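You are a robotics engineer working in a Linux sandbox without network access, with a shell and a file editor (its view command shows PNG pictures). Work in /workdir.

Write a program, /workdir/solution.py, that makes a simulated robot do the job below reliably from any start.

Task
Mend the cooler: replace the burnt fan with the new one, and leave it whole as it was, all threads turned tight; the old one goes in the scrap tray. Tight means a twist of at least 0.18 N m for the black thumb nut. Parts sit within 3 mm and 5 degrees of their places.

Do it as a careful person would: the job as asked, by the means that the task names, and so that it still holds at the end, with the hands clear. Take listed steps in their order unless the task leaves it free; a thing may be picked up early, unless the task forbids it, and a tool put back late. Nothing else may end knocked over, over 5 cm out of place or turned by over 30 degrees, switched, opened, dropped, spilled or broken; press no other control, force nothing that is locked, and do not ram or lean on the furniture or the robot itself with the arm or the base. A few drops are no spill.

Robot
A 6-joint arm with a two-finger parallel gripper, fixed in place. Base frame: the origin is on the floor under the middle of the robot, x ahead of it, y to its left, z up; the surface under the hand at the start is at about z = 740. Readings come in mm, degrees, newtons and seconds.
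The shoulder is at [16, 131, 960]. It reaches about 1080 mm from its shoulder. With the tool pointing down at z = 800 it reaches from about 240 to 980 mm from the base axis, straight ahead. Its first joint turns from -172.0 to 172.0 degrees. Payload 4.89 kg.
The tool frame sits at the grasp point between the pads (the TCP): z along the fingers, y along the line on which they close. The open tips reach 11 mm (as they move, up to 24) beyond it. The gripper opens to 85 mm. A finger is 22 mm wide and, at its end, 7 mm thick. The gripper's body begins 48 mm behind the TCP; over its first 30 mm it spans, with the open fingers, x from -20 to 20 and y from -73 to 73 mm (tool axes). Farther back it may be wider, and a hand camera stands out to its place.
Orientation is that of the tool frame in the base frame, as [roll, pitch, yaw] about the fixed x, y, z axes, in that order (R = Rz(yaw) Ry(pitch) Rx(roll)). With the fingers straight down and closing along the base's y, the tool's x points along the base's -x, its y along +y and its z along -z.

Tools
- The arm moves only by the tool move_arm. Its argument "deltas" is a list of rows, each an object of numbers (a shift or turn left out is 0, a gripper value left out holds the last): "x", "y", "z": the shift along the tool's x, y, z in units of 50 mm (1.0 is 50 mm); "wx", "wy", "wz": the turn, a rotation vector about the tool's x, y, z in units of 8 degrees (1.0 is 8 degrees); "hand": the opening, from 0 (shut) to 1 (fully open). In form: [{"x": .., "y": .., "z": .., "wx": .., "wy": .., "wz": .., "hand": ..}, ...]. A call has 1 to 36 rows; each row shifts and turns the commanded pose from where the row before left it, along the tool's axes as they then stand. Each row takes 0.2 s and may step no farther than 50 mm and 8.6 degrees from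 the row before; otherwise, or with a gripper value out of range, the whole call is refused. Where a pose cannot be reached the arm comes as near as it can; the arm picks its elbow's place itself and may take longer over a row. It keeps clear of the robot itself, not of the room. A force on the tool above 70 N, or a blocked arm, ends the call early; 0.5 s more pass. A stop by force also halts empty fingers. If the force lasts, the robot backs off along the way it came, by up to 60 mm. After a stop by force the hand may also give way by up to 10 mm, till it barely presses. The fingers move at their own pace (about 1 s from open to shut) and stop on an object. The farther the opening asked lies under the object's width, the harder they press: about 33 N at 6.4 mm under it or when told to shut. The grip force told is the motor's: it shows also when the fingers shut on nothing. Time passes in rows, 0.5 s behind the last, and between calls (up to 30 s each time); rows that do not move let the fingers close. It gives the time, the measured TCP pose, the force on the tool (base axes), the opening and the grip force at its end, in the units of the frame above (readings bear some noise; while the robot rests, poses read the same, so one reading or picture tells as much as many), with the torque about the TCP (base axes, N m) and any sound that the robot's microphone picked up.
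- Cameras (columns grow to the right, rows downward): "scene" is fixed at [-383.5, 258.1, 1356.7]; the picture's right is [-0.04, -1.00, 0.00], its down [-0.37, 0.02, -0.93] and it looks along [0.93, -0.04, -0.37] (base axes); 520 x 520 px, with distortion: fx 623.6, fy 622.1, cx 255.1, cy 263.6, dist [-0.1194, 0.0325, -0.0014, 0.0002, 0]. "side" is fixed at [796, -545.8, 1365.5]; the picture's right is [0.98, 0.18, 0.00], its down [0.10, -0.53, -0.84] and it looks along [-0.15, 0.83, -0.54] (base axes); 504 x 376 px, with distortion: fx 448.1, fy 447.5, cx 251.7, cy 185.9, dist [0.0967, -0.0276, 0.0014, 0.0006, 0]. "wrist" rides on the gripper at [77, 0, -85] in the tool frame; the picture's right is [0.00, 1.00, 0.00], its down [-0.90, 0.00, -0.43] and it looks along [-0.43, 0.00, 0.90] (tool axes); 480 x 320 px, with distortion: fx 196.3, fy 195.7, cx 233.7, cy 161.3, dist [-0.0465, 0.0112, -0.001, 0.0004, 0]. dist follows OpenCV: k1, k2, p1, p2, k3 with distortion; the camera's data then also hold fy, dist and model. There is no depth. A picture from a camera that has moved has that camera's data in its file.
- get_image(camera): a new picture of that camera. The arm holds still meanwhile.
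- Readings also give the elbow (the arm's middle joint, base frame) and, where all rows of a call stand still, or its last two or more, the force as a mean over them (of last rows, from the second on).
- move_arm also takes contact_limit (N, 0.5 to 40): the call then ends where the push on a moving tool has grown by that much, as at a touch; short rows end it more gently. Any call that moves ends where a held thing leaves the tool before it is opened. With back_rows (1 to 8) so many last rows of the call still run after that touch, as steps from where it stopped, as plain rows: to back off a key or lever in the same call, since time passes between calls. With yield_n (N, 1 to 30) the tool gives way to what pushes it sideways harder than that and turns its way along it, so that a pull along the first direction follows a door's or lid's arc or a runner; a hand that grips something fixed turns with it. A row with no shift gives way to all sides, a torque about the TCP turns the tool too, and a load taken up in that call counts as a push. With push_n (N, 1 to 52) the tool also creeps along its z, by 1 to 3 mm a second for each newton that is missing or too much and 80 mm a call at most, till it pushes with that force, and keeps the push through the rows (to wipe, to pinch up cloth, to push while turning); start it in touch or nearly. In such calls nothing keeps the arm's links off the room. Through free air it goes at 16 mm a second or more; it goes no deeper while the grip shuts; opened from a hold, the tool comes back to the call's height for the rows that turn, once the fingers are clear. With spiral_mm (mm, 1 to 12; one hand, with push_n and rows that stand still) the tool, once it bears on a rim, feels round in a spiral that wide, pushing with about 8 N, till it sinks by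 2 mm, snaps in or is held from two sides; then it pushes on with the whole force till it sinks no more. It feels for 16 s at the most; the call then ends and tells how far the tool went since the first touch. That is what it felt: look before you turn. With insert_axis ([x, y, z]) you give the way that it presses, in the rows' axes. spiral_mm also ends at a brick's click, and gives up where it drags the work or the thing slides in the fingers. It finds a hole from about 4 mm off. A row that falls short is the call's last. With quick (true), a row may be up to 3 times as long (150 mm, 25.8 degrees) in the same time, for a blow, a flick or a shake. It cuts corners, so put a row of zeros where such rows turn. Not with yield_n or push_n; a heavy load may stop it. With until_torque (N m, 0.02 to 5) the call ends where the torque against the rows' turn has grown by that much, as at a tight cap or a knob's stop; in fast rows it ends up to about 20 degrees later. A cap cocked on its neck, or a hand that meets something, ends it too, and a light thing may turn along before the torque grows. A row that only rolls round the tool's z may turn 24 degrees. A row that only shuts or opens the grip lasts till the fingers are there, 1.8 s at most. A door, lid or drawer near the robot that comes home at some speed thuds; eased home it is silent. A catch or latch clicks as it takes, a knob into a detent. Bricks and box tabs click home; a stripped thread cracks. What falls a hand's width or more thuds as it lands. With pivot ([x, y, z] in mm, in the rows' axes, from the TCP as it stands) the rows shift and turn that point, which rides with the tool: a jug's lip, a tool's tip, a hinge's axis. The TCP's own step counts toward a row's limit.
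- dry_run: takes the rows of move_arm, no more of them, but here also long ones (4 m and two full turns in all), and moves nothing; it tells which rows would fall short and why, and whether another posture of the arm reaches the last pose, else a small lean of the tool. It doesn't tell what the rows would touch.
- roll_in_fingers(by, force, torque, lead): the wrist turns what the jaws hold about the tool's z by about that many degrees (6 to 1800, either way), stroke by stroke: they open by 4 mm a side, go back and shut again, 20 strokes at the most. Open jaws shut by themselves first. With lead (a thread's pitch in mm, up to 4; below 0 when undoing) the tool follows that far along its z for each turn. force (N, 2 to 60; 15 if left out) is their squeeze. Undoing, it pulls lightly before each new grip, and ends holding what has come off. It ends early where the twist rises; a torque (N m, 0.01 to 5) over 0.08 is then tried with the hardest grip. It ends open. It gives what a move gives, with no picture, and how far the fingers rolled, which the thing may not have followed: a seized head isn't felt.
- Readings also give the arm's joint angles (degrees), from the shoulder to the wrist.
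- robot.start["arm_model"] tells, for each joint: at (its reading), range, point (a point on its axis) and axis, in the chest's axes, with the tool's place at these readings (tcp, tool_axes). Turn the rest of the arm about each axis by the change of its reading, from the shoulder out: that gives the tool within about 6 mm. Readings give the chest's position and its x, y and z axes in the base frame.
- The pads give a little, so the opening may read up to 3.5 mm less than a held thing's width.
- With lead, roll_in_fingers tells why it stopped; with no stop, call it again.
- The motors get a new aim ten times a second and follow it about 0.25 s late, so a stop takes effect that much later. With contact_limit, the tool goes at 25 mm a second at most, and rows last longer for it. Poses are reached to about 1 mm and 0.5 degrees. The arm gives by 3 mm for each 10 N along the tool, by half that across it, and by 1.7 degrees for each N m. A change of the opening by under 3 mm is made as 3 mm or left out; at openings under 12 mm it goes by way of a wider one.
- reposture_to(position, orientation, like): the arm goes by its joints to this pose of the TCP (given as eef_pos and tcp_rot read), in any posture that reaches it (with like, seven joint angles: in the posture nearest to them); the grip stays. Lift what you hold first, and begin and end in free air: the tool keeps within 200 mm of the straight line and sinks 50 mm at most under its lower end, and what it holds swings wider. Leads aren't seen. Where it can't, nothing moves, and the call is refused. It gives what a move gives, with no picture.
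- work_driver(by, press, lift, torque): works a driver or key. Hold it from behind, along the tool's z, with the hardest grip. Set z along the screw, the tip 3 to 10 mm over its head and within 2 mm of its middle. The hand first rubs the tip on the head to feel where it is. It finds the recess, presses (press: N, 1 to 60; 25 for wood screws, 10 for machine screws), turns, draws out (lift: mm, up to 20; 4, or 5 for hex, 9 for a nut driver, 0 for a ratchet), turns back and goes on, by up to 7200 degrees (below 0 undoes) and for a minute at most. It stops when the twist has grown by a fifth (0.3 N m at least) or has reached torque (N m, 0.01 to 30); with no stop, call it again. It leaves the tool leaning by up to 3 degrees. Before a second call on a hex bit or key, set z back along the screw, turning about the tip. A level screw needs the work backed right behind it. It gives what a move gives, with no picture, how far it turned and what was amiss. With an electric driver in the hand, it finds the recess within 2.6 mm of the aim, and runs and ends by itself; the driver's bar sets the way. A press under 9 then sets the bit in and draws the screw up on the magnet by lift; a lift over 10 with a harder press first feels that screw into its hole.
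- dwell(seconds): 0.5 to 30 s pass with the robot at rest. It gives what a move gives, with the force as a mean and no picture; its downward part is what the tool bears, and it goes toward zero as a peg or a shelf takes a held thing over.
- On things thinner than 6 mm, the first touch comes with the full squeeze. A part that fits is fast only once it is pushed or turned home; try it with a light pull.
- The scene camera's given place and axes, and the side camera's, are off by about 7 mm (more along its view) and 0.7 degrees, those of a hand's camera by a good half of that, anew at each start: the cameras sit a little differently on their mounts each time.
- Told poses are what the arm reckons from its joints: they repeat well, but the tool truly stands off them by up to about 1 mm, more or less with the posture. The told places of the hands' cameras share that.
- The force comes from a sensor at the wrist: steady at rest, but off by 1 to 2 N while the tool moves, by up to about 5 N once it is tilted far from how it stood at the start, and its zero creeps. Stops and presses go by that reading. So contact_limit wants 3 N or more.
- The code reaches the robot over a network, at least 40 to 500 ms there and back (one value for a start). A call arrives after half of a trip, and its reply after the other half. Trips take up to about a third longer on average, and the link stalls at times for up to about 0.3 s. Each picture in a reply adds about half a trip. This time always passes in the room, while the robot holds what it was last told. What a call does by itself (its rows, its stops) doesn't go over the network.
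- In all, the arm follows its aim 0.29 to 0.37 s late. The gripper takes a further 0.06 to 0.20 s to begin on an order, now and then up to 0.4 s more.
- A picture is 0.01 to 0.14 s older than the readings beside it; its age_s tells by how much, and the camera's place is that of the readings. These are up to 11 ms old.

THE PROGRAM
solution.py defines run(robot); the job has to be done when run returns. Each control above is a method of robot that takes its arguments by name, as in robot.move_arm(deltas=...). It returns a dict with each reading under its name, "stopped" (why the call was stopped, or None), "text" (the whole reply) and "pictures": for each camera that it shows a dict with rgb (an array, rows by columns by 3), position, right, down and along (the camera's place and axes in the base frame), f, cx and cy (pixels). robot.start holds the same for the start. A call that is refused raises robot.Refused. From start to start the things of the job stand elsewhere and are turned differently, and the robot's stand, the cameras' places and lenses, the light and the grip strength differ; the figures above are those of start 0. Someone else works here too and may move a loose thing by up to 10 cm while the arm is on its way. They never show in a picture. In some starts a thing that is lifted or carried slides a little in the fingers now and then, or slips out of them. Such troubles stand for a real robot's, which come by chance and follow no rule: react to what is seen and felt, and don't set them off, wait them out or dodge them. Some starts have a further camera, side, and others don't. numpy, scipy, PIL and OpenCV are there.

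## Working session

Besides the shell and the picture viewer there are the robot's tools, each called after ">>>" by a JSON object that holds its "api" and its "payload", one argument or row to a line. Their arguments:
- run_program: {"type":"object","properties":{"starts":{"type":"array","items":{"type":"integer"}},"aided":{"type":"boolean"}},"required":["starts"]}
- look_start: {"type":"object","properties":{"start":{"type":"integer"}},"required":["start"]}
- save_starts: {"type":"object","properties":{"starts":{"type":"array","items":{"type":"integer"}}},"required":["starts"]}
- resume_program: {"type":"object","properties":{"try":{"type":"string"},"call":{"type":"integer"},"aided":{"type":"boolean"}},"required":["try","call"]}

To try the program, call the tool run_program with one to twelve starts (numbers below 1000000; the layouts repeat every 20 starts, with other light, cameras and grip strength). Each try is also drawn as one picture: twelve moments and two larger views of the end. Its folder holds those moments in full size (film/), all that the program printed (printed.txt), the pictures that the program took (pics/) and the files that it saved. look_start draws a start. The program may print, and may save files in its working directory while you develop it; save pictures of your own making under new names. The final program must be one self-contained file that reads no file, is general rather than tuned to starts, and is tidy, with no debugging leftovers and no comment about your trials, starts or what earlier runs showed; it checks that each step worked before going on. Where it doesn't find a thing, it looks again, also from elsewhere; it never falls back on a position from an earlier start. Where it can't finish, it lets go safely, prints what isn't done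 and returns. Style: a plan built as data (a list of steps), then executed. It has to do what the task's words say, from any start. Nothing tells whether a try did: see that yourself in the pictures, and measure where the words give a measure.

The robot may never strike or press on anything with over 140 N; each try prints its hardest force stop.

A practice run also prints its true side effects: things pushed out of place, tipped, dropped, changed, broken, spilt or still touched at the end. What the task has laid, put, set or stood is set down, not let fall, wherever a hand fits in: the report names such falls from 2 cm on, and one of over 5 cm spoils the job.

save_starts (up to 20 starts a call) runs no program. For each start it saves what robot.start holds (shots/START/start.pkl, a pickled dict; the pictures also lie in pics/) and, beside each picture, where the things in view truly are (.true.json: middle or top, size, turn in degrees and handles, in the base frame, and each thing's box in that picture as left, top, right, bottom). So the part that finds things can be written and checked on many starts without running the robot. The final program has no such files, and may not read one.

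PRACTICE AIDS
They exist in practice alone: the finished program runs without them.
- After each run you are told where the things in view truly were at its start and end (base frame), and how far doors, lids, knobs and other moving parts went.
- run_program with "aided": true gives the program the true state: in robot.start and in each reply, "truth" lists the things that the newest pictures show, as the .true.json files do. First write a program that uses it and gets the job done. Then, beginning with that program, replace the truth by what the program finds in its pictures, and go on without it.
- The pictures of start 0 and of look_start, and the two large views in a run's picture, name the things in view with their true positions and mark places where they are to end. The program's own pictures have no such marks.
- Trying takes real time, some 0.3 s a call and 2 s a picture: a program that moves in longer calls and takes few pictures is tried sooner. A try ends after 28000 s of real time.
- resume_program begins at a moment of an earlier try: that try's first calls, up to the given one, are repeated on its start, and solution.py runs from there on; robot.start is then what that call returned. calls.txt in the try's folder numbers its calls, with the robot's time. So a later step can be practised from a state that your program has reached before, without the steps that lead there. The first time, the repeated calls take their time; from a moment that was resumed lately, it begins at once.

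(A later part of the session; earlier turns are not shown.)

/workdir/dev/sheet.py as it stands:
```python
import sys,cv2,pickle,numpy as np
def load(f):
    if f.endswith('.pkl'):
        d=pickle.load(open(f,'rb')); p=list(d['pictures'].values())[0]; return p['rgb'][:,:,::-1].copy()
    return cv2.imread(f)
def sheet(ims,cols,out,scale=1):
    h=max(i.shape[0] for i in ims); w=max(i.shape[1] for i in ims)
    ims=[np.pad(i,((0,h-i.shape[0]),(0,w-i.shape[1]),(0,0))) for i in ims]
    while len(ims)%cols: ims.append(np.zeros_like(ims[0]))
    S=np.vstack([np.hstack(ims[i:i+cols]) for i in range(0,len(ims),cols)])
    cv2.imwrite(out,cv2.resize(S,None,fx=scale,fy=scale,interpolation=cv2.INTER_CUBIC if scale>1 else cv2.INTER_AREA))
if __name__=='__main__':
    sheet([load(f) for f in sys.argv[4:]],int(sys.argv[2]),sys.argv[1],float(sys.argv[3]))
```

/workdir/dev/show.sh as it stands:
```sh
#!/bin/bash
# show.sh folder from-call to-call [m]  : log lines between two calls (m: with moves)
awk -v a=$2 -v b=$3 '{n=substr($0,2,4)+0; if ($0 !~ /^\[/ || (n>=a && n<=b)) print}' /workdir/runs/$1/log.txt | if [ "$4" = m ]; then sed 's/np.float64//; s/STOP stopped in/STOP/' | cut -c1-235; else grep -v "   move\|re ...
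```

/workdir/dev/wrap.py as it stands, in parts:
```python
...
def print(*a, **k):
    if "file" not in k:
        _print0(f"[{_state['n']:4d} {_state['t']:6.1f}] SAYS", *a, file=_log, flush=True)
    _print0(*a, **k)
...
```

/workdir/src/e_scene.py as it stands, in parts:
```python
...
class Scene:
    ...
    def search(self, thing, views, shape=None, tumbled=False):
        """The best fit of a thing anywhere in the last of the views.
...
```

```bash
cd /workdir; dev/show.sh 012_start10 492 508 m | grep "move" | cut -c1-200; echo; grep -n "STEP\|SAYS" runs/012_start14/log.txt | cut -c1-120 | sed -n '14,23p'; dev/show.sh 012_start14 290 345 | grep -v "guess\|holds_sq\|> lower\|> take\|FIT"| cut -c1-120 | head -40
```

```text
[ 492  755.5]    move 2 {'x': 0.5, 'y': -0.3, 'z': 5.9, 'wx': -1.0, 'wy': 0.6, 'wz': 0.6} {'contact_limit': 6} -> [630.2, -68.3, 892.5] [179.3, -3.0, -34.8] F[-0.4, 0.2, 1.4] T[-0.01, -0.09, 0.02] w25
[ 493  757.0]    move 4 {'x': -0.5, 'y': -0.2, 'z': 8.5} {'contact_limit': 5} -> [630.3, -68.5, 884.0] [179.3, -3.0, -34.8] F[-0.1, 0.6, 1.4] T[-0.07, -0.02, 0.03] w25.7 j-164.9  
[ 494  758.0]    move 1 {'x': -0.1, 'y': -0.4, 'z': -0.4, 'wx': -0.4, 'wy': 0.1, 'wz': 0.1} {} -> [630.3, -68.4, 884.0] [178.8, -2.9, -34.7] F[0.2, 0.2, 1.6] T[-0.02, 0.01, 0.03] w25.7 j-164.7  
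[ 495  759.0]    move 1 {'x': -0.1, 'y': -0.3, 'z': -0.4, 'wx': 0.1, 'wy': 0.2, 'wz': 0.2} {} -> [630.8, -67.3, 885.0] [178.8, -3.4, -34.7] F[-0.2, 0.4, 0.9] T[-0.04, -0.03, 0.02] w25.7 j-164.6  
[ 496  760.0]    move 1 {'x': 0.1, 'y': 0.8, 'z': 0.6, 'wx': 0.1, 'wy': -0.3, 'wz': 0.2} {} -> [630.0, -68.2, 883.8] [178.8, -2.9, -35.2] F[-0.4, 0.0, 0.7] T[0.03, -0.09, 0.04] w25.7 j-164.2  
[ 497  761.6]    move 5 {'x': -0.5, 'y': -0.2, 'z': 8.5} {'contact_limit': 4} -> [630.0, -68.1, 879.3] [178.8, -2.9, -35.2] F[-0.4, 0.1, 1.5] T[0.0, -0.1, 0.03] w25.7 j-164.2 STOP row 5: the force on 
[ 498  762.6]    move 1 {'x': -0.1, 'z': 1.2} {} -> [630.0, -68.1, 879.2] [178.8, -3.0, -35.2] F[-0.7, 0.1, 3.9] T[0.02, -0.08, 0.03] w25.7 j-164.2  
[ 499  766.1]    move 14 {'z': 0.9, 'wz': 330.2} {} -> [629.8, -69.0, 879.0] [177.7, -2.3, -5.4] F[-1.5, -0.4, 6.1] T[0.02, -0.03, 0.04] w25.7 j165.7  
[ 500  767.1]    move 1 {'z': -1.0} {} -> [629.8, -69.0, 879.0] [177.7, -2.4, -5.5] F[-1.3, -0.1, 6.1] T[-0.02, -0.01, 0.04] w25.7 j165.8  
[ 501  768.5]    move 3 {} {} -> [629.9, -69.0, 879.0] [177.7, -2.4, -5.5] F[-1.23, -0.04, 6.14] T[-0.04, -0.02, 0.03] w25.7 j165.8  
[ 502  770.3]    move 5 {'x': 0.1, 'y': 0.1, 'z': -3.0} {} -> [630.1, -68.8, 880.1] [177.7, -2.4, -5.2] F[-0.12, 0.07, 0.65] T[0.01, -0.06, 0.04] w25.7 j165.5  
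[ 503  771.2]    move 1 {'x': -0.1, 'y': -0.1, 'z': 3.0} {} -> [629.9, -69.1, 879.3] [177.7, -2.4, -5.2] F[0.1, 0.6, 3.5] T[-0.05, 0.07, 0.02] w25.7 j165.5  
[ 504  772.6]    move 1 {} {'hand': (37.6)} -> [630.0, -68.8, 877.7] [177.7, -2.4, -5.2] F[0.09, 0.77, 1.73] T[-0.11, 0.02, 0.04] w37.3 j165.5  
[ 505  776.2]    move 14 {'wz': -332.0} {} -> [630.2, -68.7, 877.6] [178.9, -3.2, -33.5] F[-0.2, 0.3, 1.3] T[-0.02, -0.05, 0.03] w37.3 j-166.0  heard: thud
[ 506  777.2]    move 1 {'x': -0.9, 'y': -0.7, 'z': 0.8, 'wx': 1.1, 'wy': -3.2, 'wz': 0.7} {} -> [630.2, -67.6, 876.8] [-179.9, 0.2, -34.1] F[0.3, 0.6, 1.0] T[-0.07, -0.01, 0.05] w37.3 j-166.2  
[ 507  778.6]    move 1 {} {'hand': (15.6)} -> [630.2, -67.6, 876.8] [-179.9, 0.2, -34.1] F[0.15, 0.64, 1.01] T[-0.07, -0.02, 0.05] w15.1 j-166.2  
[ 508  780.2]    move 1 {} {'hand': (39.6)} -> [630.2, -67.6, 876.8] [-179.9, 0.2, -34.1] F[0.17, 0.61, 1.02] T[-0.06, -0.04, 0.05] w39.2 j-166.2  

417:[ 208  398.7] STEP seat the new fan cpu 19 rss 177
615:[ 288  509.5] STEP put back the fan frame cpu 24 rss 177
936:[ 432  693.6] SAYS put back the fan frame: the frame won't go into its place
1258:[ 577  876.1] SAYS put back the fan frame: the frame won't go into its place
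1598:[ 728 1072.5] SAYS put back the fan frame: the frame won't go into its place
1932:[ 873 1260.0] SAYS put back the fan frame: the frame won't go into its place
2222:[1002 1424.0] STEP put back the filter cassette cpu 51 rss 177
2383:[1074 1514.7] STEP put back the grille cpu 54 rss 177
2539:[1141 1600.4] STEP screw on the left nut cpu 57 rss 177
2600:[1160 1634.4] SAYS screw on the left nut: the left nut has slid in the fingers
[ 301  525.4]  < check_hold True cpu 0.3 (-0.1,1.2,16.9 h-0.3 t179.6)
[ 301  525.4]  > insert (679.5,-348.3,819.2 h90.3 t0.0)
[ 301  525.4]  > offer (679.5,-348.3,819.2 h90.3 t0.0) (0,0)
[ 303  529.2]  < check_hold True cpu 0.3 (-0.2,1.2,16.9 h-0.4 t179.4)
[ 308  536.0]  < offer (678.5,-348.0,875.4 h89.9 t179.4) cpu 0.5 
[ 309  537.7]  < lower -0.54 cpu 0.0 
[ 310  538.8]  > offer (679.5,-348.3,819.2 h90.3 t0.0) [1.4 0. ]
[ 312  540.0]  < check_hold True cpu 0.3 (-0.2,1.1,17.1 h-0.4 t179.5)
[ 317  546.7]  < offer (678.5,-346.6,875.6 h89.9 t179.5) cpu 0.3 
[ 318  548.4]  < lower -0.26 cpu 0.0 
[ 319  549.5]  > offer (679.5,-348.3,819.2 h90.3 t0.0) [0.7 1.2]
[ 321  550.7]  < check_hold True cpu 0.2 (-0.2,1.1,17.1 h-0.4 t179.5)
[ 326  557.5]  < offer (677.3,-347.3,875.6 h89.8 t179.5) cpu 0.2 
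[ 327  559.2]  < lower -0.40 cpu 0.0 
[ 328  560.3]  > offer (679.5,-348.3,819.2 h90.3 t0.0) [-0.7  1.2]
[ 330  561.5]  < check_hold True cpu 0.3 (-0.2,1.2,16.9 h-0.3 t179.2)
[ 335  568.2]  < offer (677.3,-348.7,875.4 h89.9 t179.2) cpu 0.3 
[ 336  569.9]  < lower 0.03 cpu 0.0 
[ 337  571.8]  > offer (679.5,-348.3,819.2 h90.3 t0.0) [-1.4  0. ]
[ 339  573.8]  < check_hold True cpu 0.2 (-0.2,1.1,17.2 h-0.4 t179.4)
[ 344  580.5]  < offer (678.6,-349.4,875.7 h89.8 t179.4) cpu 0.2 
[ 345  582.2]  < lower -1.36 cpu 0.0 
Traceback (most recent call last):
  File "solution.py", line 1615, in run
    carry_out(mender, step)
    ~~~~~~~~~^^^^^^^^^^^^^^
  File "solution.py", line 1740, in carry_out
    _carry0(mender, step)
    ~~~~~~~^^^^^^^^^^^^^^
  File "solution.py", line 1605, in carry_out
    return step.action(mender, *step.arguments)
           ~~~~~~~~~~~^^^^^^^^^^^^^^^^^^^^^^^^^
  File "solution.py", line 1547, in withdraw
    self.arm.set_opening(max(self.arm.opening, 40))
    ~~~~~~~~~~~~~~~~~~~~^^^^^^^^^^^^^^^^^^^^^^^^^^^
  File "solution.py", line 830, in set_opening
    self._read(self.robot.move_arm(deltas=[{"hand": opening / self.FULL_OPENING}]))
               ~~~~~~~~~~~~~~~~~~~^^^^^^^^^^^^^^^^^^^^^^^^^^^^^^^^^^^^^^^^^^^^^^^^
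  File "solution.py", line 1642, in move_arm
    r = self._r.move_arm(**k)
```

```bash
cd /workdir; grep -n "STEP" runs/012_start14/log.txt | cut -c1-120 | tail -8; grep -n "< start_thread\|< thread_holds" runs/012_start{6,14,0}/log.txt | awk -F'[][]' '$2+0>300' | cut -c1-100; dev/show.sh 012_start14 1838 1960 m | grep "move\|STEP" | sed 's/ \[-*1[0-9.]*, [-0-9.]*, [-0-9.]*\] F/ F/; s/   move//; s/T\[[-0-9.]*, [-0-9.]*,/T[/'| cut -c1-150 | grep -v "hand': (37" | awk 'NR<52 || NR%1==0' | head -100
```

```text
2383:[1074 1514.7] STEP put back the grille cpu 54 rss 177
2539:[1141 1600.4] STEP screw on the left nut cpu 57 rss 177
3359:[1479 2109.4] STEP screw on the right nut cpu 78 rss 177
4382:[1884 2702.1] STEP tighten the left nut cpu 102 rss 177
4410:[1906 2738.5] STEP tighten the right nut cpu 102 rss 177
4448:[1938 2787.8] STEP check that the left nut is still tight cpu 102 rss 177
4467:[1951 2807.3] STEP look the cooler over cpu 102 rss 177
4471:[1953 2811.3] STEP take the hand away cpu 102 rss 177
runs/012_start6/log.txt:779:[ 357  600.4]  < thread_holds True cpu 0.0 
runs/012_start6/log.txt:780:[ 357  600.4]  < start_thread 5.50 cpu 1.1 
runs/012_start14/log.txt:3288:[1426 2007.1]  < thread_holds True cpu 0.0 
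runs/012_start14/log.txt:3289:[1426 2007.1]  < start_thread 5.50 cpu 2.5 
runs/012_start14/log.txt:4333:[1849 2626.4]  < thread_holds True cpu 0.0 
runs/012_start14/log.txt:4334:[1849 2626.4]  < start_thread 5.50 cpu 1.0 
runs/012_start0/log.txt:1691:[ 718  987.6]  < thread_holds True cpu 0.0 
runs/012_start0/log.txt:1692:[ 718  987.6]  < start_thread 5.50 cpu 3.7 
[1838 2609.5]  2 {'x': 1.1, 'y': 0.1, 'z': 4.9, 'wx': 0.4, 'wy': 2.2, 'wz': 2.5} {'contact_limit': 6} -> [680.1, -427.9, 890.9] F[-0.4, -0.2, 0.0] T[ 
[1839 2611.2]  4 {'x': -0.5, 'y': -0.1, 'z': 8.5} {'contact_limit': 5} -> [680.5, -428.1, 882.4] F[-0.5, -0.2, 0.1] T[ 0.02] w25.6 j-160.9  
[1840 2612.2]  1 {'x': 0.4, 'y': 0.4, 'z': -1.7, 'wx': 0.2, 'wy': -0.1, 'wz': 0.4} {} -> [680.2, -428.0, 884.7] F[-0.6, -0.4, -0.4] T[ 0.02] w25.6 j-1
[1841 2613.3]  1 {'x': 0.5, 'y': 0.1, 'z': 0.6, 'wx': 0.2, 'wy': -0.1, 'wz': -0.1} {} -> [681.0, -428.7, 884.5] F[-0.6, 0.1, -0.5] T[ 0.02] w25.6 j-16
[1842 2614.4]  1 {'x': -0.5, 'y': 0.5, 'z': 0.4, 'wx': -0.3, 'wz': -0.1} {} -> [679.7, -428.5, 883.5] F[-0.6, -0.3, -0.2] T[ 0.01] w25.6 j-160.4  
[1843 2616.4]  5 {'x': -0.5, 'y': -0.1, 'z': 8.5} {'contact_limit': 4} -> [679.0, -429.2, 876.7] F[-0.9, -0.9, 0.1] T[ 0.04] w25.6 j-160.5 STOP row 5:
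[1844 2617.4]  1 {'x': -0.1, 'z': 1.2} {} -> [679.0, -429.2, 876.7] F[-3.5, -1.6, 2.1] T[ 0.02] w25.6 j-160.5  
[1845 2621.0]  14 {'z': 0.9, 'wz': 326.5} {} -> [679.3, -430.5, 874.0] F[-2.4, -5.7, 0.0] T[ 0.02] w25.9 j166.2  
[1846 2622.1]  1 {'z': -1.0} {} -> [679.3, -430.6, 874.0] F[-3.2, -6.2, -1.2] T[ -0.01] w25.9 j166.2  
[1847 2623.5]  3 {} {} -> [679.3, -430.5, 874.0] F[-3.05, -6.95, -1.54] T[ 0.02] w25.9 j166.2  
[1848 2625.3]  5 {'x': 0.1, 'y': 0.1, 'z': -3.0} {} -> [679.3, -430.6, 874.1] F[-1.96, -7.61, -7.21] T[ 0.01] w25.9 j166.2  
[1849 2626.4]  1 {'x': -0.1, 'y': -0.1, 'z': 3.0} {} -> [679.3, -430.6, 874.1] F[-3.1, -8.8, -2.6] T[ 0.0] w25.9 j166.2  
[1851 2632.1]  14 {'wz': -332.0} {} -> [679.7, -428.6, 874.4] F[-0.2, -0.3, -0.6] T[ 0.02] w37.6 j-166.3  
[1852 2633.2]  1 {'x': 1.7, 'y': 0.8, 'z': -2.8, 'wx': 1.0, 'wy': -3.2, 'wz': 0.8} {} -> [679.9, -430.2, 878.0] F[-0.4, -0.1, -0.6] T[ -0.01] w37.6 j-
[1853 2634.2]  1 {'x': 0.1, 'y': 0.1, 'z': 0.7, 'wx': 0.2, 'wy': 0.2, 'wz': -0.5} {} -> [680.1, -430.2, 877.0] F[-0.8, -0.3, 0.0] T[ 0.0] w37.6 j-166.
[1854 2635.2]  1 {'y': 0.2, 'z': -0.3, 'wx': -0.4, 'wy': -0.3} {} -> [679.8, -430.0, 877.2] F[-0.6, -0.3, 0.0] T[ 0.01] w37.6 j-166.0  
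[1855 2636.9]  1 {} {'hand': (15.6)} -> [679.6, -430.3, 877.4] F[-1.36, -0.61, 0.17] T[ 0.02] w25.6 j-166.0  
[1856 2640.6]  14 {'z': 0.9, 'wz': 332.0} {'until_torque': 0.15} -> [679.1, -431.0, 876.2] F[-2.5, -1.4, 0.0] T[ 0.04] w25.6 j166.1  
[1858 2645.7]  14 {'wz': -332.0} {} -> [679.6, -430.7, 876.3] F[-0.4, -0.6, -0.1] T[ 0.0] w37.6 j-166.4  
[1859 2647.4]  1 {} {'hand': (15.6)} -> [679.4, -430.7, 876.3] F[-0.79, -0.71, -0.01] T[ -0.02] w24.8 j-166.2  
[1860 2651.1]  14 {'z': 0.9, 'wz': 332.0} {'until_torque': 0.15} -> [679.0, -431.2, 875.4] F[-2.3, -1.1, 2.2] T[ 0.03] w24.3 j166.1  
[1862 2656.2]  14 {'wz': -332.0} {} -> [679.8, -430.5, 874.5] F[-0.4, -0.1, -0.4] T[ 0.02] w38.1 j-166.2  
[1863 2657.7]  1 {} {'hand': (15.6)} -> [679.4, -430.6, 874.6] F[-1.09, -0.43, -0.13] T[ 0.0] w25.9 j-166.1  
[1864 2661.3]  14 {'z': 0.9, 'wz': 332.0} {'until_torque': 0.15} -> [679.0, -431.3, 873.7] F[-2.6, -1.6, -0.1] T[ -0.03] w25.9 j166.0  
[1866 2666.2]  14 {'wz': -332.0} {} -> [679.7, -430.9, 873.2] F[-0.4, -0.6, -0.3] T[ 0.0] w37.6 j-166.4  
[1867 2667.4]  1 {'x': -0.4, 'y': -0.5, 'z': -1.3, 'wy': 0.3, 'wz': 0.3} {} -> [680.6, -430.1, 874.3] F[-0.4, -0.3, -0.3] T[ 0.01] w37.6 j-165.4  
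[1868 2668.4]  1 {'x': -0.2, 'y': 0.7, 'z': -0.2, 'wx': 0.4, 'wy': -0.2, 'wz': -0.5} {} -> [679.1, -430.1, 875.2] F[-0.2, -0.5, -0.3] T[ 0.01] w37.6 j
[1869 2669.5]  1 {'x': 0.6, 'y': -0.6, 'z': 0.7, 'wx': -0.1, 'wy': -0.2, 'wz': 0.1} {} -> [679.6, -430.9, 874.2] F[-0.7, 0.0, 0.2] T[ 0.01] w37.6 j-16
[1870 2670.9]  1 {} {'hand': (15.6)} -> [679.5, -431.0, 874.4] F[-2.42, -1.06, 0.59] T[ 0.01] w25.3 j-166.2  
[1871 2674.6]  14 {'z': 0.9, 'wz': 332.0} {'until_torque': 0.15} -> [679.0, -431.2, 873.3] F[-3.6, -2.1, 2.3] T[ 0.04] w25.3 j166.1  
[1873 2679.7]  14 {'wz': -332.0} {} -> [680.1, -430.0, 872.6] F[-0.6, -0.4, -0.3] T[ 0.02] w38.1 j-166.3  
[1874 2680.8]  1 {'x': 0.1, 'y': 0.3, 'z': -1.0, 'wx': 0.1, 'wy': 0.5, 'wz': 0.2} {} -> [679.3, -430.6, 873.7] F[-0.2, -0.5, -0.1] T[ 0.0] w38.1 j-165
[1875 2681.8]  1 {'y': -0.7, 'z': 0.1, 'wx': -0.1, 'wy': -0.1, 'wz': -0.5} {} -> [680.5, -429.9, 873.6] F[-0.4, -0.4, -0.3] T[ 0.0] w38.1 j-166.1  
[1876 2682.9]  1 {'y': 0.7, 'wx': -0.1, 'wy': -0.1} {} -> [679.6, -430.5, 873.8] F[-0.7, -0.4, 0.0] T[ 0.01] w38.1 j-166.2  
[1877 2684.6]  1 {} {'hand': (15.6)} -> [679.4, -430.7, 874.0] F[-1.32, -0.97, -0.08] T[ -0.02] w25.3 j-166.1  
[1878 2688.6]  14 {'z': 0.9, 'wz': 332.0} {'until_torque': 0.15} -> [680.1, -431.8, 872.8] F[-0.3, -4.0, 2.0] T[ 0.04] w24.3 j166.0  
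[1880 2694.2]  14 {'wz': -332.0} {} -> [680.5, -430.8, 872.5] F[-0.1, -0.7, -0.2] T[ 0.0] w37.1 j-166.3  
[1881 2695.9]  1 {} {'hand': (15.6)} -> [679.9, -431.2, 872.2] F[-1.31, -1.01, -0.08] T[ -0.01] w25.9 j-166.1  
[1882 2699.0]  14 {'z': 0.9, 'wz': 332.0} {'until_torque': 0.15} -> [680.4, -432.6, 871.6] F[-0.6, -0.6, -0.2] T[ -0.12] w25.9 j19.8 STOP row 9: the t
[1884 2702.1]  4 {'x': -0.2, 'y': 0.1, 'z': -40.0} {} -> [680.0, -432.3, 911.8] F[-0.4, -0.3, -0.8] T[ 0.0] w37.6 j19.7  
[1884 2702.1] STEP tighten the left nut cpu 102 rss 177
[1886 2704.8]  4 {'x': 146.2, 'y': 78.9, 'z': -0.5, 'wx': 0.2, 'wy': 0.3, 'wz': -10.4} {} -> [677.9, -265.7, 912.3] F[-0.5, -0.4, -0.2] T[ 0.0] w37.6 
[1887 2707.2]  8 {'wz': -185.8} {} -> [678.4, -266.5, 912.2] F[-1.0, -0.4, -0.5] T[ 0.0] w37.6 j-166.6  
[1888 2709.3]  6 {'z': 27.0} {'contact_limit': 6} -> [678.2, -266.6, 884.9] F[-0.6, -0.4, 0.1] T[ 0.03] w37.6 j-166.4  
[1889 2711.6]  7 {'z': 13.0} {'contact_limit': 6} -> [678.0, -266.6, 871.7] F[-0.2, -0.3, 0.0] T[ 0.02] w37.6 j-166.4  
[1890 2712.6]  1 {'x': 0.5, 'y': -1.1, 'z': -0.1, 'wx': -0.1, 'wy': 0.1, 'wz': 0.2} {} -> [679.0, -266.0, 871.7] F[-0.3, -0.3, 0.0] T[ 0.01] w37.6 j-1
[1891 2714.3]  1 {} {'hand': (15.6)} -> [679.1, -266.9, 871.9] F[-1.12, -0.43, 0.17] T[ 0.06] w25.9 j-166.4  
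[1892 2715.7]  3 {'wz': 4.0} {} -> [679.3, -266.8, 871.8] F[-3.74, -2.11, 0.34] T[ 0.17] w25.9 j-162.6  
[1893 2717.1]  3 {'wz': 4.0} {} -> [679.4, -266.7, 871.8] F[-2.0, -4.45, 0.32] T[ 0.15] w25.9 j-158.5  
[1894 2718.6]  3 {'wz': 4.0} {} -> [679.4, -266.7, 871.8] F[-0.8, -0.61, 0.26] T[ 0.1] w25.9 j-154.2  
[1895 2720.0]  3 {'wz': 4.0} {} -> [679.5, -266.6, 871.7] F[-0.31, -0.05, 0.15] T[ 0.12] w25.9 j-150.5  
[1896 2721.5]  3 {'wz': 4.0} {} -> [679.5, -266.5, 871.7] F[-0.53, 0.11, 0.26] T[ 0.24] w25.9 j-146.4  
[1897 2722.9]  3 {'wz': 4.0} {} -> [679.6, -266.5, 871.6] F[-0.05, -0.21, 0.43] T[ 0.22] w25.6 j-142.6  
[1898 2724.4]  3 {'wz': 4.0} {} -> [679.8, -266.4, 871.4] F[-0.43, 0.16, 0.21] T[ 0.04] w25.6 j-138.5  
[1899 2725.9]  3 {'wz': 4.0} {} -> [679.9, -266.4, 871.2] F[-0.16, -0.01, 0.09] T[ 0.04] w25.3 j-134.4  
[1900 2728.7]  3 {'wz': 4.0} {} -> [680.1, -266.5, 871.0] F[0.07, -1.41, -0.57] T[ -0.24] w24.3 j-129.9  
[1901 2730.2]  3 {'wz': 4.0} {} -> [680.1, -266.2, 870.9] F[1.94, -2.85, -2.63] T[ 0.19] w24.0 j-126.7  
[1902 2731.7]  3 {'wz': 4.0} {} -> [680.2, -266.0, 870.8] F[2.58, -3.66, -2.78] T[ 0.3] w24.0 j-122.7  
[1903 2733.1]  3 {'wz': 4.0} {} -> [680.3, -266.0, 870.8] F[2.67, -3.97, -2.92] T[ 0.26] w24.0 j-118.9  
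[1904 2734.6]  3 {'wz': 4.0} {} -> [680.5, -266.0, 870.7] F[4.82, -2.55, -3.08] T[ 0.33] w24.0 j-114.8  
[1906 2738.5]  4 {'z': -40.0} {} -> [679.1, -265.9, 911.9] F[-0.5, 0.1, -0.5] T[ -0.01] w38.1 j-114.1  
[1906 2738.5] STEP tighten the right nut cpu 102 rss 177
[1908 2741.2]  4 {'x': 158.2, 'y': -42.4, 'wz': 10.3} {} -> [680.9, -430.4, 912.9] F[-0.5, -0.5, 0.2] T[ 0.01] w38.1 j-114.3  
[1909 2742.7]  3 {'wz': -52.0} {} -> [680.9, -429.9, 912.4] F[-0.4, -0.1, 0.0] T[ 0.01] w38.1 j-166.2  
[1910 2744.9]  6 {'z': 27.0} {'contact_limit': 6} -> [681.1, -430.2, 885.2] F[-0.5, -0.2, 0.3] T[ 0.03] w38.1 j-166.0  
[1911 2747.1]  7 {'z': 13.0} {'contact_limit': 6} -> [681.2, -430.1, 871.9] F[-0.3, -0.3, 0.1] T[ 0.01] w38.1 j-166.0  
[1912 2748.1]  1 {'x': -0.5, 'y': 1.2, 'z': 0.1, 'wx': 0.1} {} -> [679.6, -430.1, 872.0] F[0.0, -0.7, -0.3] T[ 0.0] w38.1 j-166.1  
[1913 2749.8]  1 {} {'hand': (15.6)} -> [679.2, -430.3, 872.1] F[-1.33, -1.04, 0.2] T[ 0.03] w25.9 j-166.1  
[1914 2751.3]  3 {'wz': 4.0} {} -> [679.3, -430.3, 872.0] F[-0.04, -0.63, 0.13] T[ 0.2] w25.9 j-162.2  
[1915 2752.8]  3 {'wz': 4.0} {} -> [679.4, -430.2, 872.0] F[0.04, 0.0, 0.52] T[ 0.08] w25.9 j-158.5  
[1916 2754.2]  3 {'wz': 4.0} {} -> [679.5, -430.2, 871.9] F[0.1, -0.23, 0.53] T[ 0.14] w25.9 j-154.4  
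[1917 2755.7]  3 {'wz': 4.0} {} -> [679.6, -430.1, 871.9] F[-0.01, -0.3, 0.62] T[ 0.13] w25.9 j-150.7  
[1918 2757.1]  3 {'wz': 4.0} {} -> [679.7, -430.1, 871.9] F[0.25, -0.42, 0.07] T[ 0.21] w25.9 j-146.4  
[1919 2758.5]  3 {'wz': 4.0} {} -> [679.9, -430.1, 871.9] F[0.02, -0.33, 0.33] T[ 0.13] w25.9 j-142.5  
[1920 2760.0]  3 {'wz': 4.0} {} -> [680.0, -430.0, 871.8] F[2.52, 1.17, 0.31] T[ 0.21] w25.9 j-138.6  
[1921 2761.4]  3 {'wz': 4.0} {} -> [680.1, -430.0, 871.8] F[2.7, 1.06, 0.19] T[ 0.26] w25.9 j-134.8  
[1922 2762.9]  3 {'wz': 4.0} {} -> [680.3, -429.9, 871.6] F[2.56, 1.21, 0.14] T[ 0.21] w25.9 j-130.7  
[1923 2764.4]  3 {'wz': 4.0} {} -> [680.4, -430.1, 871.6] F[3.19, 0.42, 0.03] T[ 0.17] w25.6 j-126.5  
[1924 2766.0]  3 {'wz': 4.0} {} -> [680.6, -430.0, 871.6] F[3.14, 1.01, 0.05] T[ 0.15] w25.6 j-122.4  
[1925 2767.5]  3 {'wz': 4.0} {} -> [680.8, -429.6, 871.5] F[3.51, 1.41, 0.1] T[ 0.08] w25.3 j-118.3  
[1926 2769.5]  3 {'wz': 4.0} {} -> [680.8, -430.1, 871.5] F[5.02, -1.41, -0.03] T[ -0.03] w24.3 j-113.9  
[1927 2770.9]  3 {'wz': 4.0} {} -> [680.9, -429.9, 871.7] F[5.82, -1.47, -0.14] T[ 0.22] w24.0 j-110.8  
[1928 2772.3]  3 {'wz': 4.0} {} -> [681.1, -429.9, 871.7] F[7.6, -1.08, 0.01] T[ 0.24] w24.0 j-106.8  
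[1929 2773.8]  3 {'wz': 4.0} {} -> [681.2, -430.0, 871.7] F[7.94, -0.53, -0.1] T[ 0.21] w24.0 j-103.0  
[1930 2775.2]  3 {'wz': 4.0} {} -> [681.4, -430.0, 871.6] F[7.72, -0.71, -0.16] T[ 0.26] w24.0 j-98.6  
[1931 2776.7]  3 {'wz': 4.0} {} -> [681.7, -430.3, 871.4] F[7.05, -0.5, -0.13] T[ 0.28] w24.0 j-94.9  
[1932 2778.1]  3 {'wz': 4.0} {} -> [681.9, -430.4, 871.4] F[6.89, -0.32, 0.02] T[ 0.24] w24.0 j-90.5  
[1933 2779.6]  3 {'wz': 4.0} {} -> [681.9, -430.6, 871.4] F[7.3, -0.82, 0.25] T[ 0.26] w24.0 j-86.8  
[1934 2781.0]  3 {'wz': 4.0} {} -> [682.0, -430.7, 871.4] F[9.15, -2.93, 0.02] T[ 0.24] w24.0 j-82.9  
[1935 2782.7]  3 {'wz': 4.0} {} -> [682.0, -430.8, 871.3] F[9.86, -3.28, 0.05] T[ 0.26] w24.0 j-78.8  
[1936 2784.1]  3 {'wz': 4.0} {} -> [682.0, -430.7, 871.3] F[9.19, -2.95, -0.16] T[ 0.32] w24.0 j-74.6  
[1938 2787.8]  4 {'z': -40.0} {} -> [679.1, -430.4, 911.8] F[-0.5, -0.1, -1.0] T[ -0.01] w38.1 j-74.1  
[1938 2787.8] STEP check that the left nut is still tight cpu 102 rss 177
[1940 2790.6]  4 {'x': -87.8, 'y': 138.3, 'wz': -10.3} {} -> [677.9, -265.8, 911.7] F[0.0, -0.2, -0.3] T[ 0.0] w38.1 j-74.1  
[1941 2792.3]  4 {'wz': -92.0} {} -> [678.2, -266.2, 911.7] F[-0.3, -0.4, 0.3] T[ 0.0] w38.1 j-166.3  
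[1942 2794.4]  6 {'z': 27.0} {'contact_limit': 6} -> [678.4, -266.4, 884.3] F[-0.4, -0.1, 0.0] T[ 0.03] w38.1 j-166.0  
[1943 2796.6]  7 {'z': 13.0} {'contact_limit': 6} -> [678.1, -266.4, 871.1] F[-0.1, -0.3, 0.2] T[ -0.01] w38.1 j-166.0  
[1944 2797.7]  1 {'x': 0.6, 'y': -0.9, 'z': -0.7, 'wx': 0.1} {} -> [679.0, -265.7, 871.3] F[-0.7, -0.4, 0.4] T[ 0.0] w38.1 j-166.0  
[1945 2798.8]  1 {'x': 0.5, 'y': 0.3, 'z': -0.5, 'wx': 0.1} {} -> [679.9, -266.4, 872.4] F[-0.7, -0.5, 0.0] T[ 0.0] w38.1 j-166.0  
[1946 2799.8]  1 {'x': -0.6, 'y': 0.5, 'z': 0.6, 'wx': 0.1} {} -> [678.7, -267.1, 872.2] F[-0.7, -0.9, -0.3] T[ 0.0] w38.1 j-166.2  
```

```bash
cd /workdir; cat > /tmp/a.py <<'EOF'
exec(open('/workdir/dev/lib.py').read())
import re
np.set_printoptions(precision=2,suppress=True,linewidth=200)
seqs=[]
for d in sys.argv[1:]:
    prev=None;cur=[]
    for l in open(d+'/log.txt'):
        m=re.search(r'move (\d+) (\{.*?\}) (\{.*?\}) -> (\[.*?\]) (\[.*?\]) F(\[.*?\])',l)
        if not m: continue
        n=int(m[1]);c=eval(m[2]);p=np.array(eval(m[4]));R=Rotation.from_euler('xyz',eval(m[5]),degrees=True).as_matrix();F=np.array(eval(m[6]))
        cmd=R@np.array([c.get(a,0) for a in 'xyz']); rc=R@np.array([c.get(a,0) for a in ('wx','wy','wz')])
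        if prev is not None and n==1 and m[3]=='{}' and 0<np.linalg.norm(cmd)<2.2 and np.linalg.norm(F)<2 and np.linalg.norm(rc)<1.5:
            cur.append((cmd,p-prev[0],rc,Rotation.from_matrix(R@prev[1].T).as_rotvec(degrees=True)))
        else:
            if cur: seqs.append(cur)
            cur=[]
        prev=(p,R)
print(len(seqs),np.bincount([len(s) for s in seqs]))
for k in range(3):
    A=np.array([s[k] for s in seqs if len(s)>k])
    print(k,len(A),'cmd rms',A[:,0].std(0),'slope',(A[:,0]*A[:,1]).sum(0)/(A[:,0]**2).sum(0),'resid',(A[:,1]-A[:,0]).std(0),'| rot cmd',A[:,2].std(0),'slope',(A[:,2]*A[:,3]).sum(0)/(A[:,2]**2).sum(0),'resid',(A[:,3]-A[:,2]).std(0))
A=np.array([x for s in seqs for x in s]); c=A[:,0].ravel(); m=A[:,1].ravel()
for lo,hi in ((0,.1),(.1,.3),(.3,.6),(.6,1),(1,2.2)):
    k=(np.abs(c)>=lo)&(np.abs(c)<hi); q=m[k]*np.sign(c[k]+1e-9); print(lo,hi,k.sum(),np.abs(c[k]).mean().round(2),q.mean().round(2),q.std().round(2),np.percentile(q,[5,25,50,75,95]))
EOF
python3 /tmp/a.py runs/012_start{10,6,0,14}
```

```text
380 [  0  55  87 238]
0 380 cmd rms [0.5  0.54 0.62] slope [1.16 1.17 1.19] resid [0.38 0.43 0.41] | rot cmd [0.25 0.24 0.33] slope [1.13 1.28 1.09] resid [0.18 0.2  0.21]
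1 325 cmd rms [0.4  0.44 0.42] slope [1.55 1.54 1.38] resid [0.44 0.47 0.41] | rot cmd [0.18 0.2  0.21] slope [1.34 1.39 1.41] resid [0.2  0.2  0.21]
2 238 cmd rms [0.43 0.48 0.4 ] slope [1.49 1.53 1.48] resid [0.43 0.49 0.43] | rot cmd [0.2  0.2  0.21] slope [1.52 1.35 1.42] resid [0.21 0.21 0.22]
0 0.1 457 0.05 0.08 0.32 [-0.4 -0.1  0.   0.2  0.7]
0.1 0.3 826 0.19 0.23 0.39 [-0.3  0.   0.1  0.5  1. ]
0.3 0.6 970 0.43 0.62 0.47 [-0.1  0.2  0.7  1.   1.3]
0.6 1 470 0.74 1.03 0.37 [0.4 0.8 1.  1.3 1.6]
1 2.2 106 1.25 1.47 0.47 [0.73 1.2  1.5  1.7  2.18]
```

```bash
cd /workdir; dev/show.sh 012_start10 226 250 | grep -v "guess\|holds_sq\|> lower\|> take"| cut -c1-200 | head -24; dev/show.sh 012_start0 215 400 | grep "FIT\|SAYS" | sed 's/track://; s/truth//' | cut -c1-190 | head -32
```

```text
[ 226  402.5]   FIT f030 track:install v29 sup 0.96 fill 0.93 seen 0.87 (628.5,-150.1,800.9 h-90.5 t2.6)  | truth fan [630.0, -150.0, 800.0] yaw 0.0 tilt 0 err [-1.5 -0.1  0.9]
[ 226  402.5] STEP put back the fan frame cpu 22 rss 177
[ 226  402.5]  < choose_grasp Grasp(497.5,-147.8,761.9 h-90.5 t180.0)(0.0,-0.0,17.3 h-0.0 t180.0) cpu 0.0 
[ 228  404.5]   FIT f031 track:confirm v30 sup 1.00 fill 1.00 seen 1.00 (501.0,-159.8,744.6 h-90.5 t0.0)  | truth blue fan frame [503.0, -165.0, 745.0] yaw -90.0 tilt 0 err [-2.   5.2 -0.4]
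[ 232  410.4] SAYS put back the fan frame: the fingers met something on their way to the frame
[ 233  412.0]  < choose_grasp Grasp(501.0,-159.8,761.9 h-90.5 t180.0)(0.0,-0.0,17.3 h-0.0 t180.0) cpu 0.0 
[ 235  413.0]   FIT f032 track:confirm v31 sup 0.51 fill 0.68 seen 1.00 (511.9,-151.1,744.6 h-90.6 t0.0)  | truth blue fan frame [512.0, -195.0, 745.0] yaw -90.0 tilt 0 err [-0.1 43.9 -0.4]
[ 240  419.0]   FIT f033 track:confirm v32 sup 0.50 fill 0.69 seen 1.00 (511.8,-151.1,744.6 h-90.5 t0.0)  | truth blue fan frame [512.0, -195.0, 745.0] yaw -90.0 tilt 0 err [-0.2 43.9 -0.4]
[ 240  419.0] SAYS put back the fan frame: the frame is not where it was
[ 241  421.1]  > find frame
[ 243  422.4]   FIT f034 search:frame v33 sup 1.00 fill 1.00 seen 0.85 (511.5,-194.7,744.4 h89.5 t0.0)  | truth blue fan frame [512.0, -195.0, 745.0] yaw -90.0 tilt 0 err [-0.5  0.3 -0.6]
[ 245  434.6]   FIT f035 search:frame v34 sup 0.98 fill 0.99 seen 1.00 (511.0,-194.8,744.2 h89.5 t8.0)  | truth blue fan frame [512.0, -195.0, 745.0] yaw -90.0 tilt 0 err [-1.   0.2 -0.8]
[ 245  434.6]  < choose_grasp Grasp(513.4,-194.8,761.4 h89.5 t172.0)(0.0,-0.0,17.3 h-0.0 t180.0) cpu 0.0 
[ 247  447.0]   FIT f036 track:confirm v35 sup 1.00 fill 1.00 seen 1.00 (511.1,-195.5,743.8 h89.6 t1.4)  | truth blue fan frame [512.0, -195.0, 745.0] yaw -90.0 tilt 0 err [-0.9 -0.5 -1.2]
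[ 219  378.7]   FIT f027 confirm v26 sup 0.94 fill 0.96 seen 1.00 (828.7,138.3,753.7 h-147.0 t0.0)  |  fan [828.0, 138.0, 754.0] yaw 33.0 tilt 0 err [ 0.7  0.3 -0.3]
[ 225  385.0]   FIT f028 check_hold v27 sup 1.00 fill 0.94 seen 0.84 (828.8,139.2,772.7 h-56.6 t1.4)  |  fan [829.0, 139.0, 774.0] yaw 33.0 tilt 0 err [-0.2  0.2 -1.3]
[ 227  389.4]   FIT f029 check_hold v28 sup 0.92 fill 0.94 seen 0.86 (624.7,268.7,879.6 h-46.0 t1.1)  |  fan [624.0, 268.0, 880.0] yaw 45.0 tilt 0 err [ 0.7  0.7 -0.4]
[ 236  399.9]   FIT f030 check_hold v29 sup 0.93 fill 0.94 seen 0.85 (626.5,265.7,884.6 h-45.1 t0.3)  |  fan [626.0, 265.0, 886.0] yaw 46.0 tilt 1 err [ 0.5  0.7 -1.4]
[ 242  408.8]   FIT f031 check_hold v30 sup 0.32 fill 0.84 seen 0.88 (623.3,270.4,879.8 h-44.9 t3.9)  |  fan [625.0, 267.0, 888.0] yaw 46.0 tilt 17 err [-1.7  3.4 -8.2]
[ 244  412.1]   FIT f032 check_hold v31 sup 0.85 fill 0.90 seen 0.84 (593.9,-0.7,800.8 h-44.3 t15.4)  |  fan [594.0, -2.0, 802.0] yaw 46.0 tilt 17 err [-0.1  1.3 -1.2]
[ 250  421.2]   FIT f033 confirm v32 sup 0.78 fill 0.87 seen 1.00 (596.9,-4.1,753.7 h-44.7 t0.0)  |  fan [596.0, -4.0, 754.0] yaw 45.0 tilt 0 err [ 0.9 -0.1 -0.3]
[ 250  421.2] SAYS seat the new fan: the new fan has slid in the fingers
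[ 253  424.3]   FIT f034 confirm v33 sup 0.84 fill 0.88 seen 1.00 (596.6,-3.9,753.7 h-45.2 t0.0)  |  fan [596.0, -4.0, 754.0] yaw 45.0 tilt 0 err [ 0.6  0.1 -0.3]
[ 258  429.9]   FIT f035 confirm v34 sup 0.85 fill 0.94 seen 1.00 (597.0,-4.1,753.7 h-45.0 t0.0)  |  fan [596.0, -4.0, 754.0] yaw 45.0 tilt 0 err [ 1.  -0.1 -0.3]
[ 264  436.2]   FIT f036 check_hold v35 sup 0.97 fill 0.94 seen 0.84 (597.0,-3.0,773.8 h-44.6 t1.1)  |  fan [597.0, -3.0, 774.0] yaw 45.0 tilt 0 err [ 0.   0.  -0.2]
[ 266  440.2]   FIT f037 check_hold v36 sup 0.96 fill 0.94 seen 0.84 (624.7,267.7,884.2 h-45.3 t0.4)  |  fan [624.0, 268.0, 885.0] yaw 45.0 tilt 1 err [ 0.7 -0.3 -0.8]
[ 275  450.5]   FIT f038 check_hold v37 sup 0.92 fill 0.94 seen 0.84 (625.0,265.8,884.1 h-45.3 t0.7)  |  fan [625.0, 265.0, 885.0] yaw 45.0 tilt 1 err [ 0.   0.8 -0.9]
[ 284  461.0]   FIT f039 check_hold v38 sup 0.92 fill 0.94 seen 0.84 (626.9,267.1,884.8 h-44.9 t0.1)  |  fan [627.0, 267.0, 886.0] yaw 45.0 tilt 1 err [-0.1  0.1 -1.2]
[ 293  471.5]   FIT f040 check_hold v39 sup 0.90 fill 0.94 seen 0.84 (625.9,268.2,886.0 h-45.2 t0.5)  |  fan [625.0, 268.0, 886.0] yaw 45.0 tilt 1 err [ 0.9  0.2 -0. ]
[ 302  481.8]   FIT f041 check_hold v40 sup 0.90 fill 0.94 seen 0.84 (622.8,269.5,884.2 h-44.7 t0.8)  |  fan [622.0, 269.0, 885.0] yaw 45.0 tilt 0 err [ 0.8  0.5 -0.8]
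[ 308  489.6]   FIT f042 check_hold v41 sup 0.94 fill 0.94 seen 0.84 (624.0,267.1,884.4 h-45.1 t0.2)  |  fan [624.0, 266.0, 885.0] yaw 45.0 tilt 1 err [-0.   1.1 -0.6]
[ 317  500.2]   FIT f043 check_hold v42 sup 0.93 fill 0.94 seen 0.84 (625.3,265.7,884.6 h-45.3 t0.2)  |  fan [625.0, 265.0, 886.0] yaw 45.0 tilt 1 err [ 0.3  0.7 -1.4]
[ 326  510.6]   FIT f044 check_hold v43 sup 0.92 fill 0.94 seen 0.84 (626.5,264.9,884.8 h-45.1 t0.2)  |  fan [627.0, 264.0, 886.0] yaw 45.0 tilt 1 err [-0.5  0.9 -1.2]
[ 332  518.8]   FIT f045 check_hold v44 sup 0.87 fill 0.95 seen 0.83 (627.4,268.1,886.9 h-44.0 t10.6)  |  fan [626.0, 268.0, 887.0] yaw 45.0 tilt 11 err [ 1.4  0.1 -0.1]
[ 334  522.5]   FIT f046 check_hold v45 sup 0.93 fill 0.92 seen 0.83 (594.5,-0.0,796.7 h-45.3 t0.8)  |  fan [595.0, -1.0, 798.0] yaw 44.0 tilt 0 err [-0.5  1.  -1.3]
[ 340  531.3]   FIT f047 confirm v46 sup 0.80 fill 0.86 seen 1.00 (597.2,-3.4,753.7 h-45.0 t0.0)  |  fan [596.0, -3.0, 754.0] yaw 45.0 tilt 0 err [ 1.2 -0.4 -0.3]
[ 340  531.3] SAYS seat the new fan: the new fan has slid in the fingers
[ 343  534.4]   FIT f048 confirm v47 sup 0.83 fill 0.89 seen 1.00 (597.1,-3.2,753.7 h-45.7 t0.0)  |  fan [596.0, -3.0, 754.0] yaw 45.0 tilt 0 err [ 1.1 -0.2 -0.3]
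[ 346  538.3]   FIT f049 confirm v48 sup 0.89 fill 0.95 seen 1.00 (597.1,-3.1,753.7 h-45.6 t0.0)  |  fan [596.0, -3.0, 754.0] yaw 45.0 tilt 0 err [ 1.1 -0.1 -0.3]
[ 352  544.4]   FIT f050 check_hold v49 sup 0.97 fill 0.93 seen 0.85 (597.8,-2.0,774.0 h-45.5 t1.0)  |  fan [597.0, -2.0, 774.0] yaw 45.0 tilt 0 err [ 0.8  0.  -0. ]
[ 354  548.2]   FIT f051 check_hold v50 sup 0.89 fill 0.93 seen 0.84 (623.3,268.4,878.8 h-45.3 t0.5)  |  fan [623.0, 268.0, 880.0] yaw 45.0 tilt 1 err [ 0.3  0.4 -1.2]
[ 363  558.6]   FIT f052 check_hold v51 sup 0.88 fill 0.93 seen 0.84 (626.6,266.0,884.6 h-45.5 t0.1)  |  fan [626.0, 265.0, 886.0] yaw 45.0 tilt 1 err [ 0.6  1.  -1.4]
[ 369  567.3]   FIT f053 check_hold v52 sup 0.87 fill 0.96 seen 0.84 (625.7,267.6,886.6 h-45.4 t13.6)  |  fan [626.0, 267.0, 888.0] yaw 45.0 tilt 15 err [-0.3  0.6 -1.4]
[ 371  570.8]   FIT f054 check_hold v53 sup 0.93 fill 0.91 seen 0.84 (595.3,-1.9,797.2 h-44.6 t0.6)  |  fan [596.0, -3.0, 798.0] yaw 46.0 tilt 1 err [-0.7  1.1 -0.8]
[ 377  579.5]   FIT f055 confirm v54 sup 0.83 fill 0.87 seen 1.00 (596.8,-3.3,753.7 h-44.1 t0.0)  |  fan [596.0, -3.0, 754.0] yaw 45.0 tilt 0 err [ 0.8 -0.3 -0.3]
[ 377  579.5] SAYS seat the new fan: the new fan has slid in the fingers
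```

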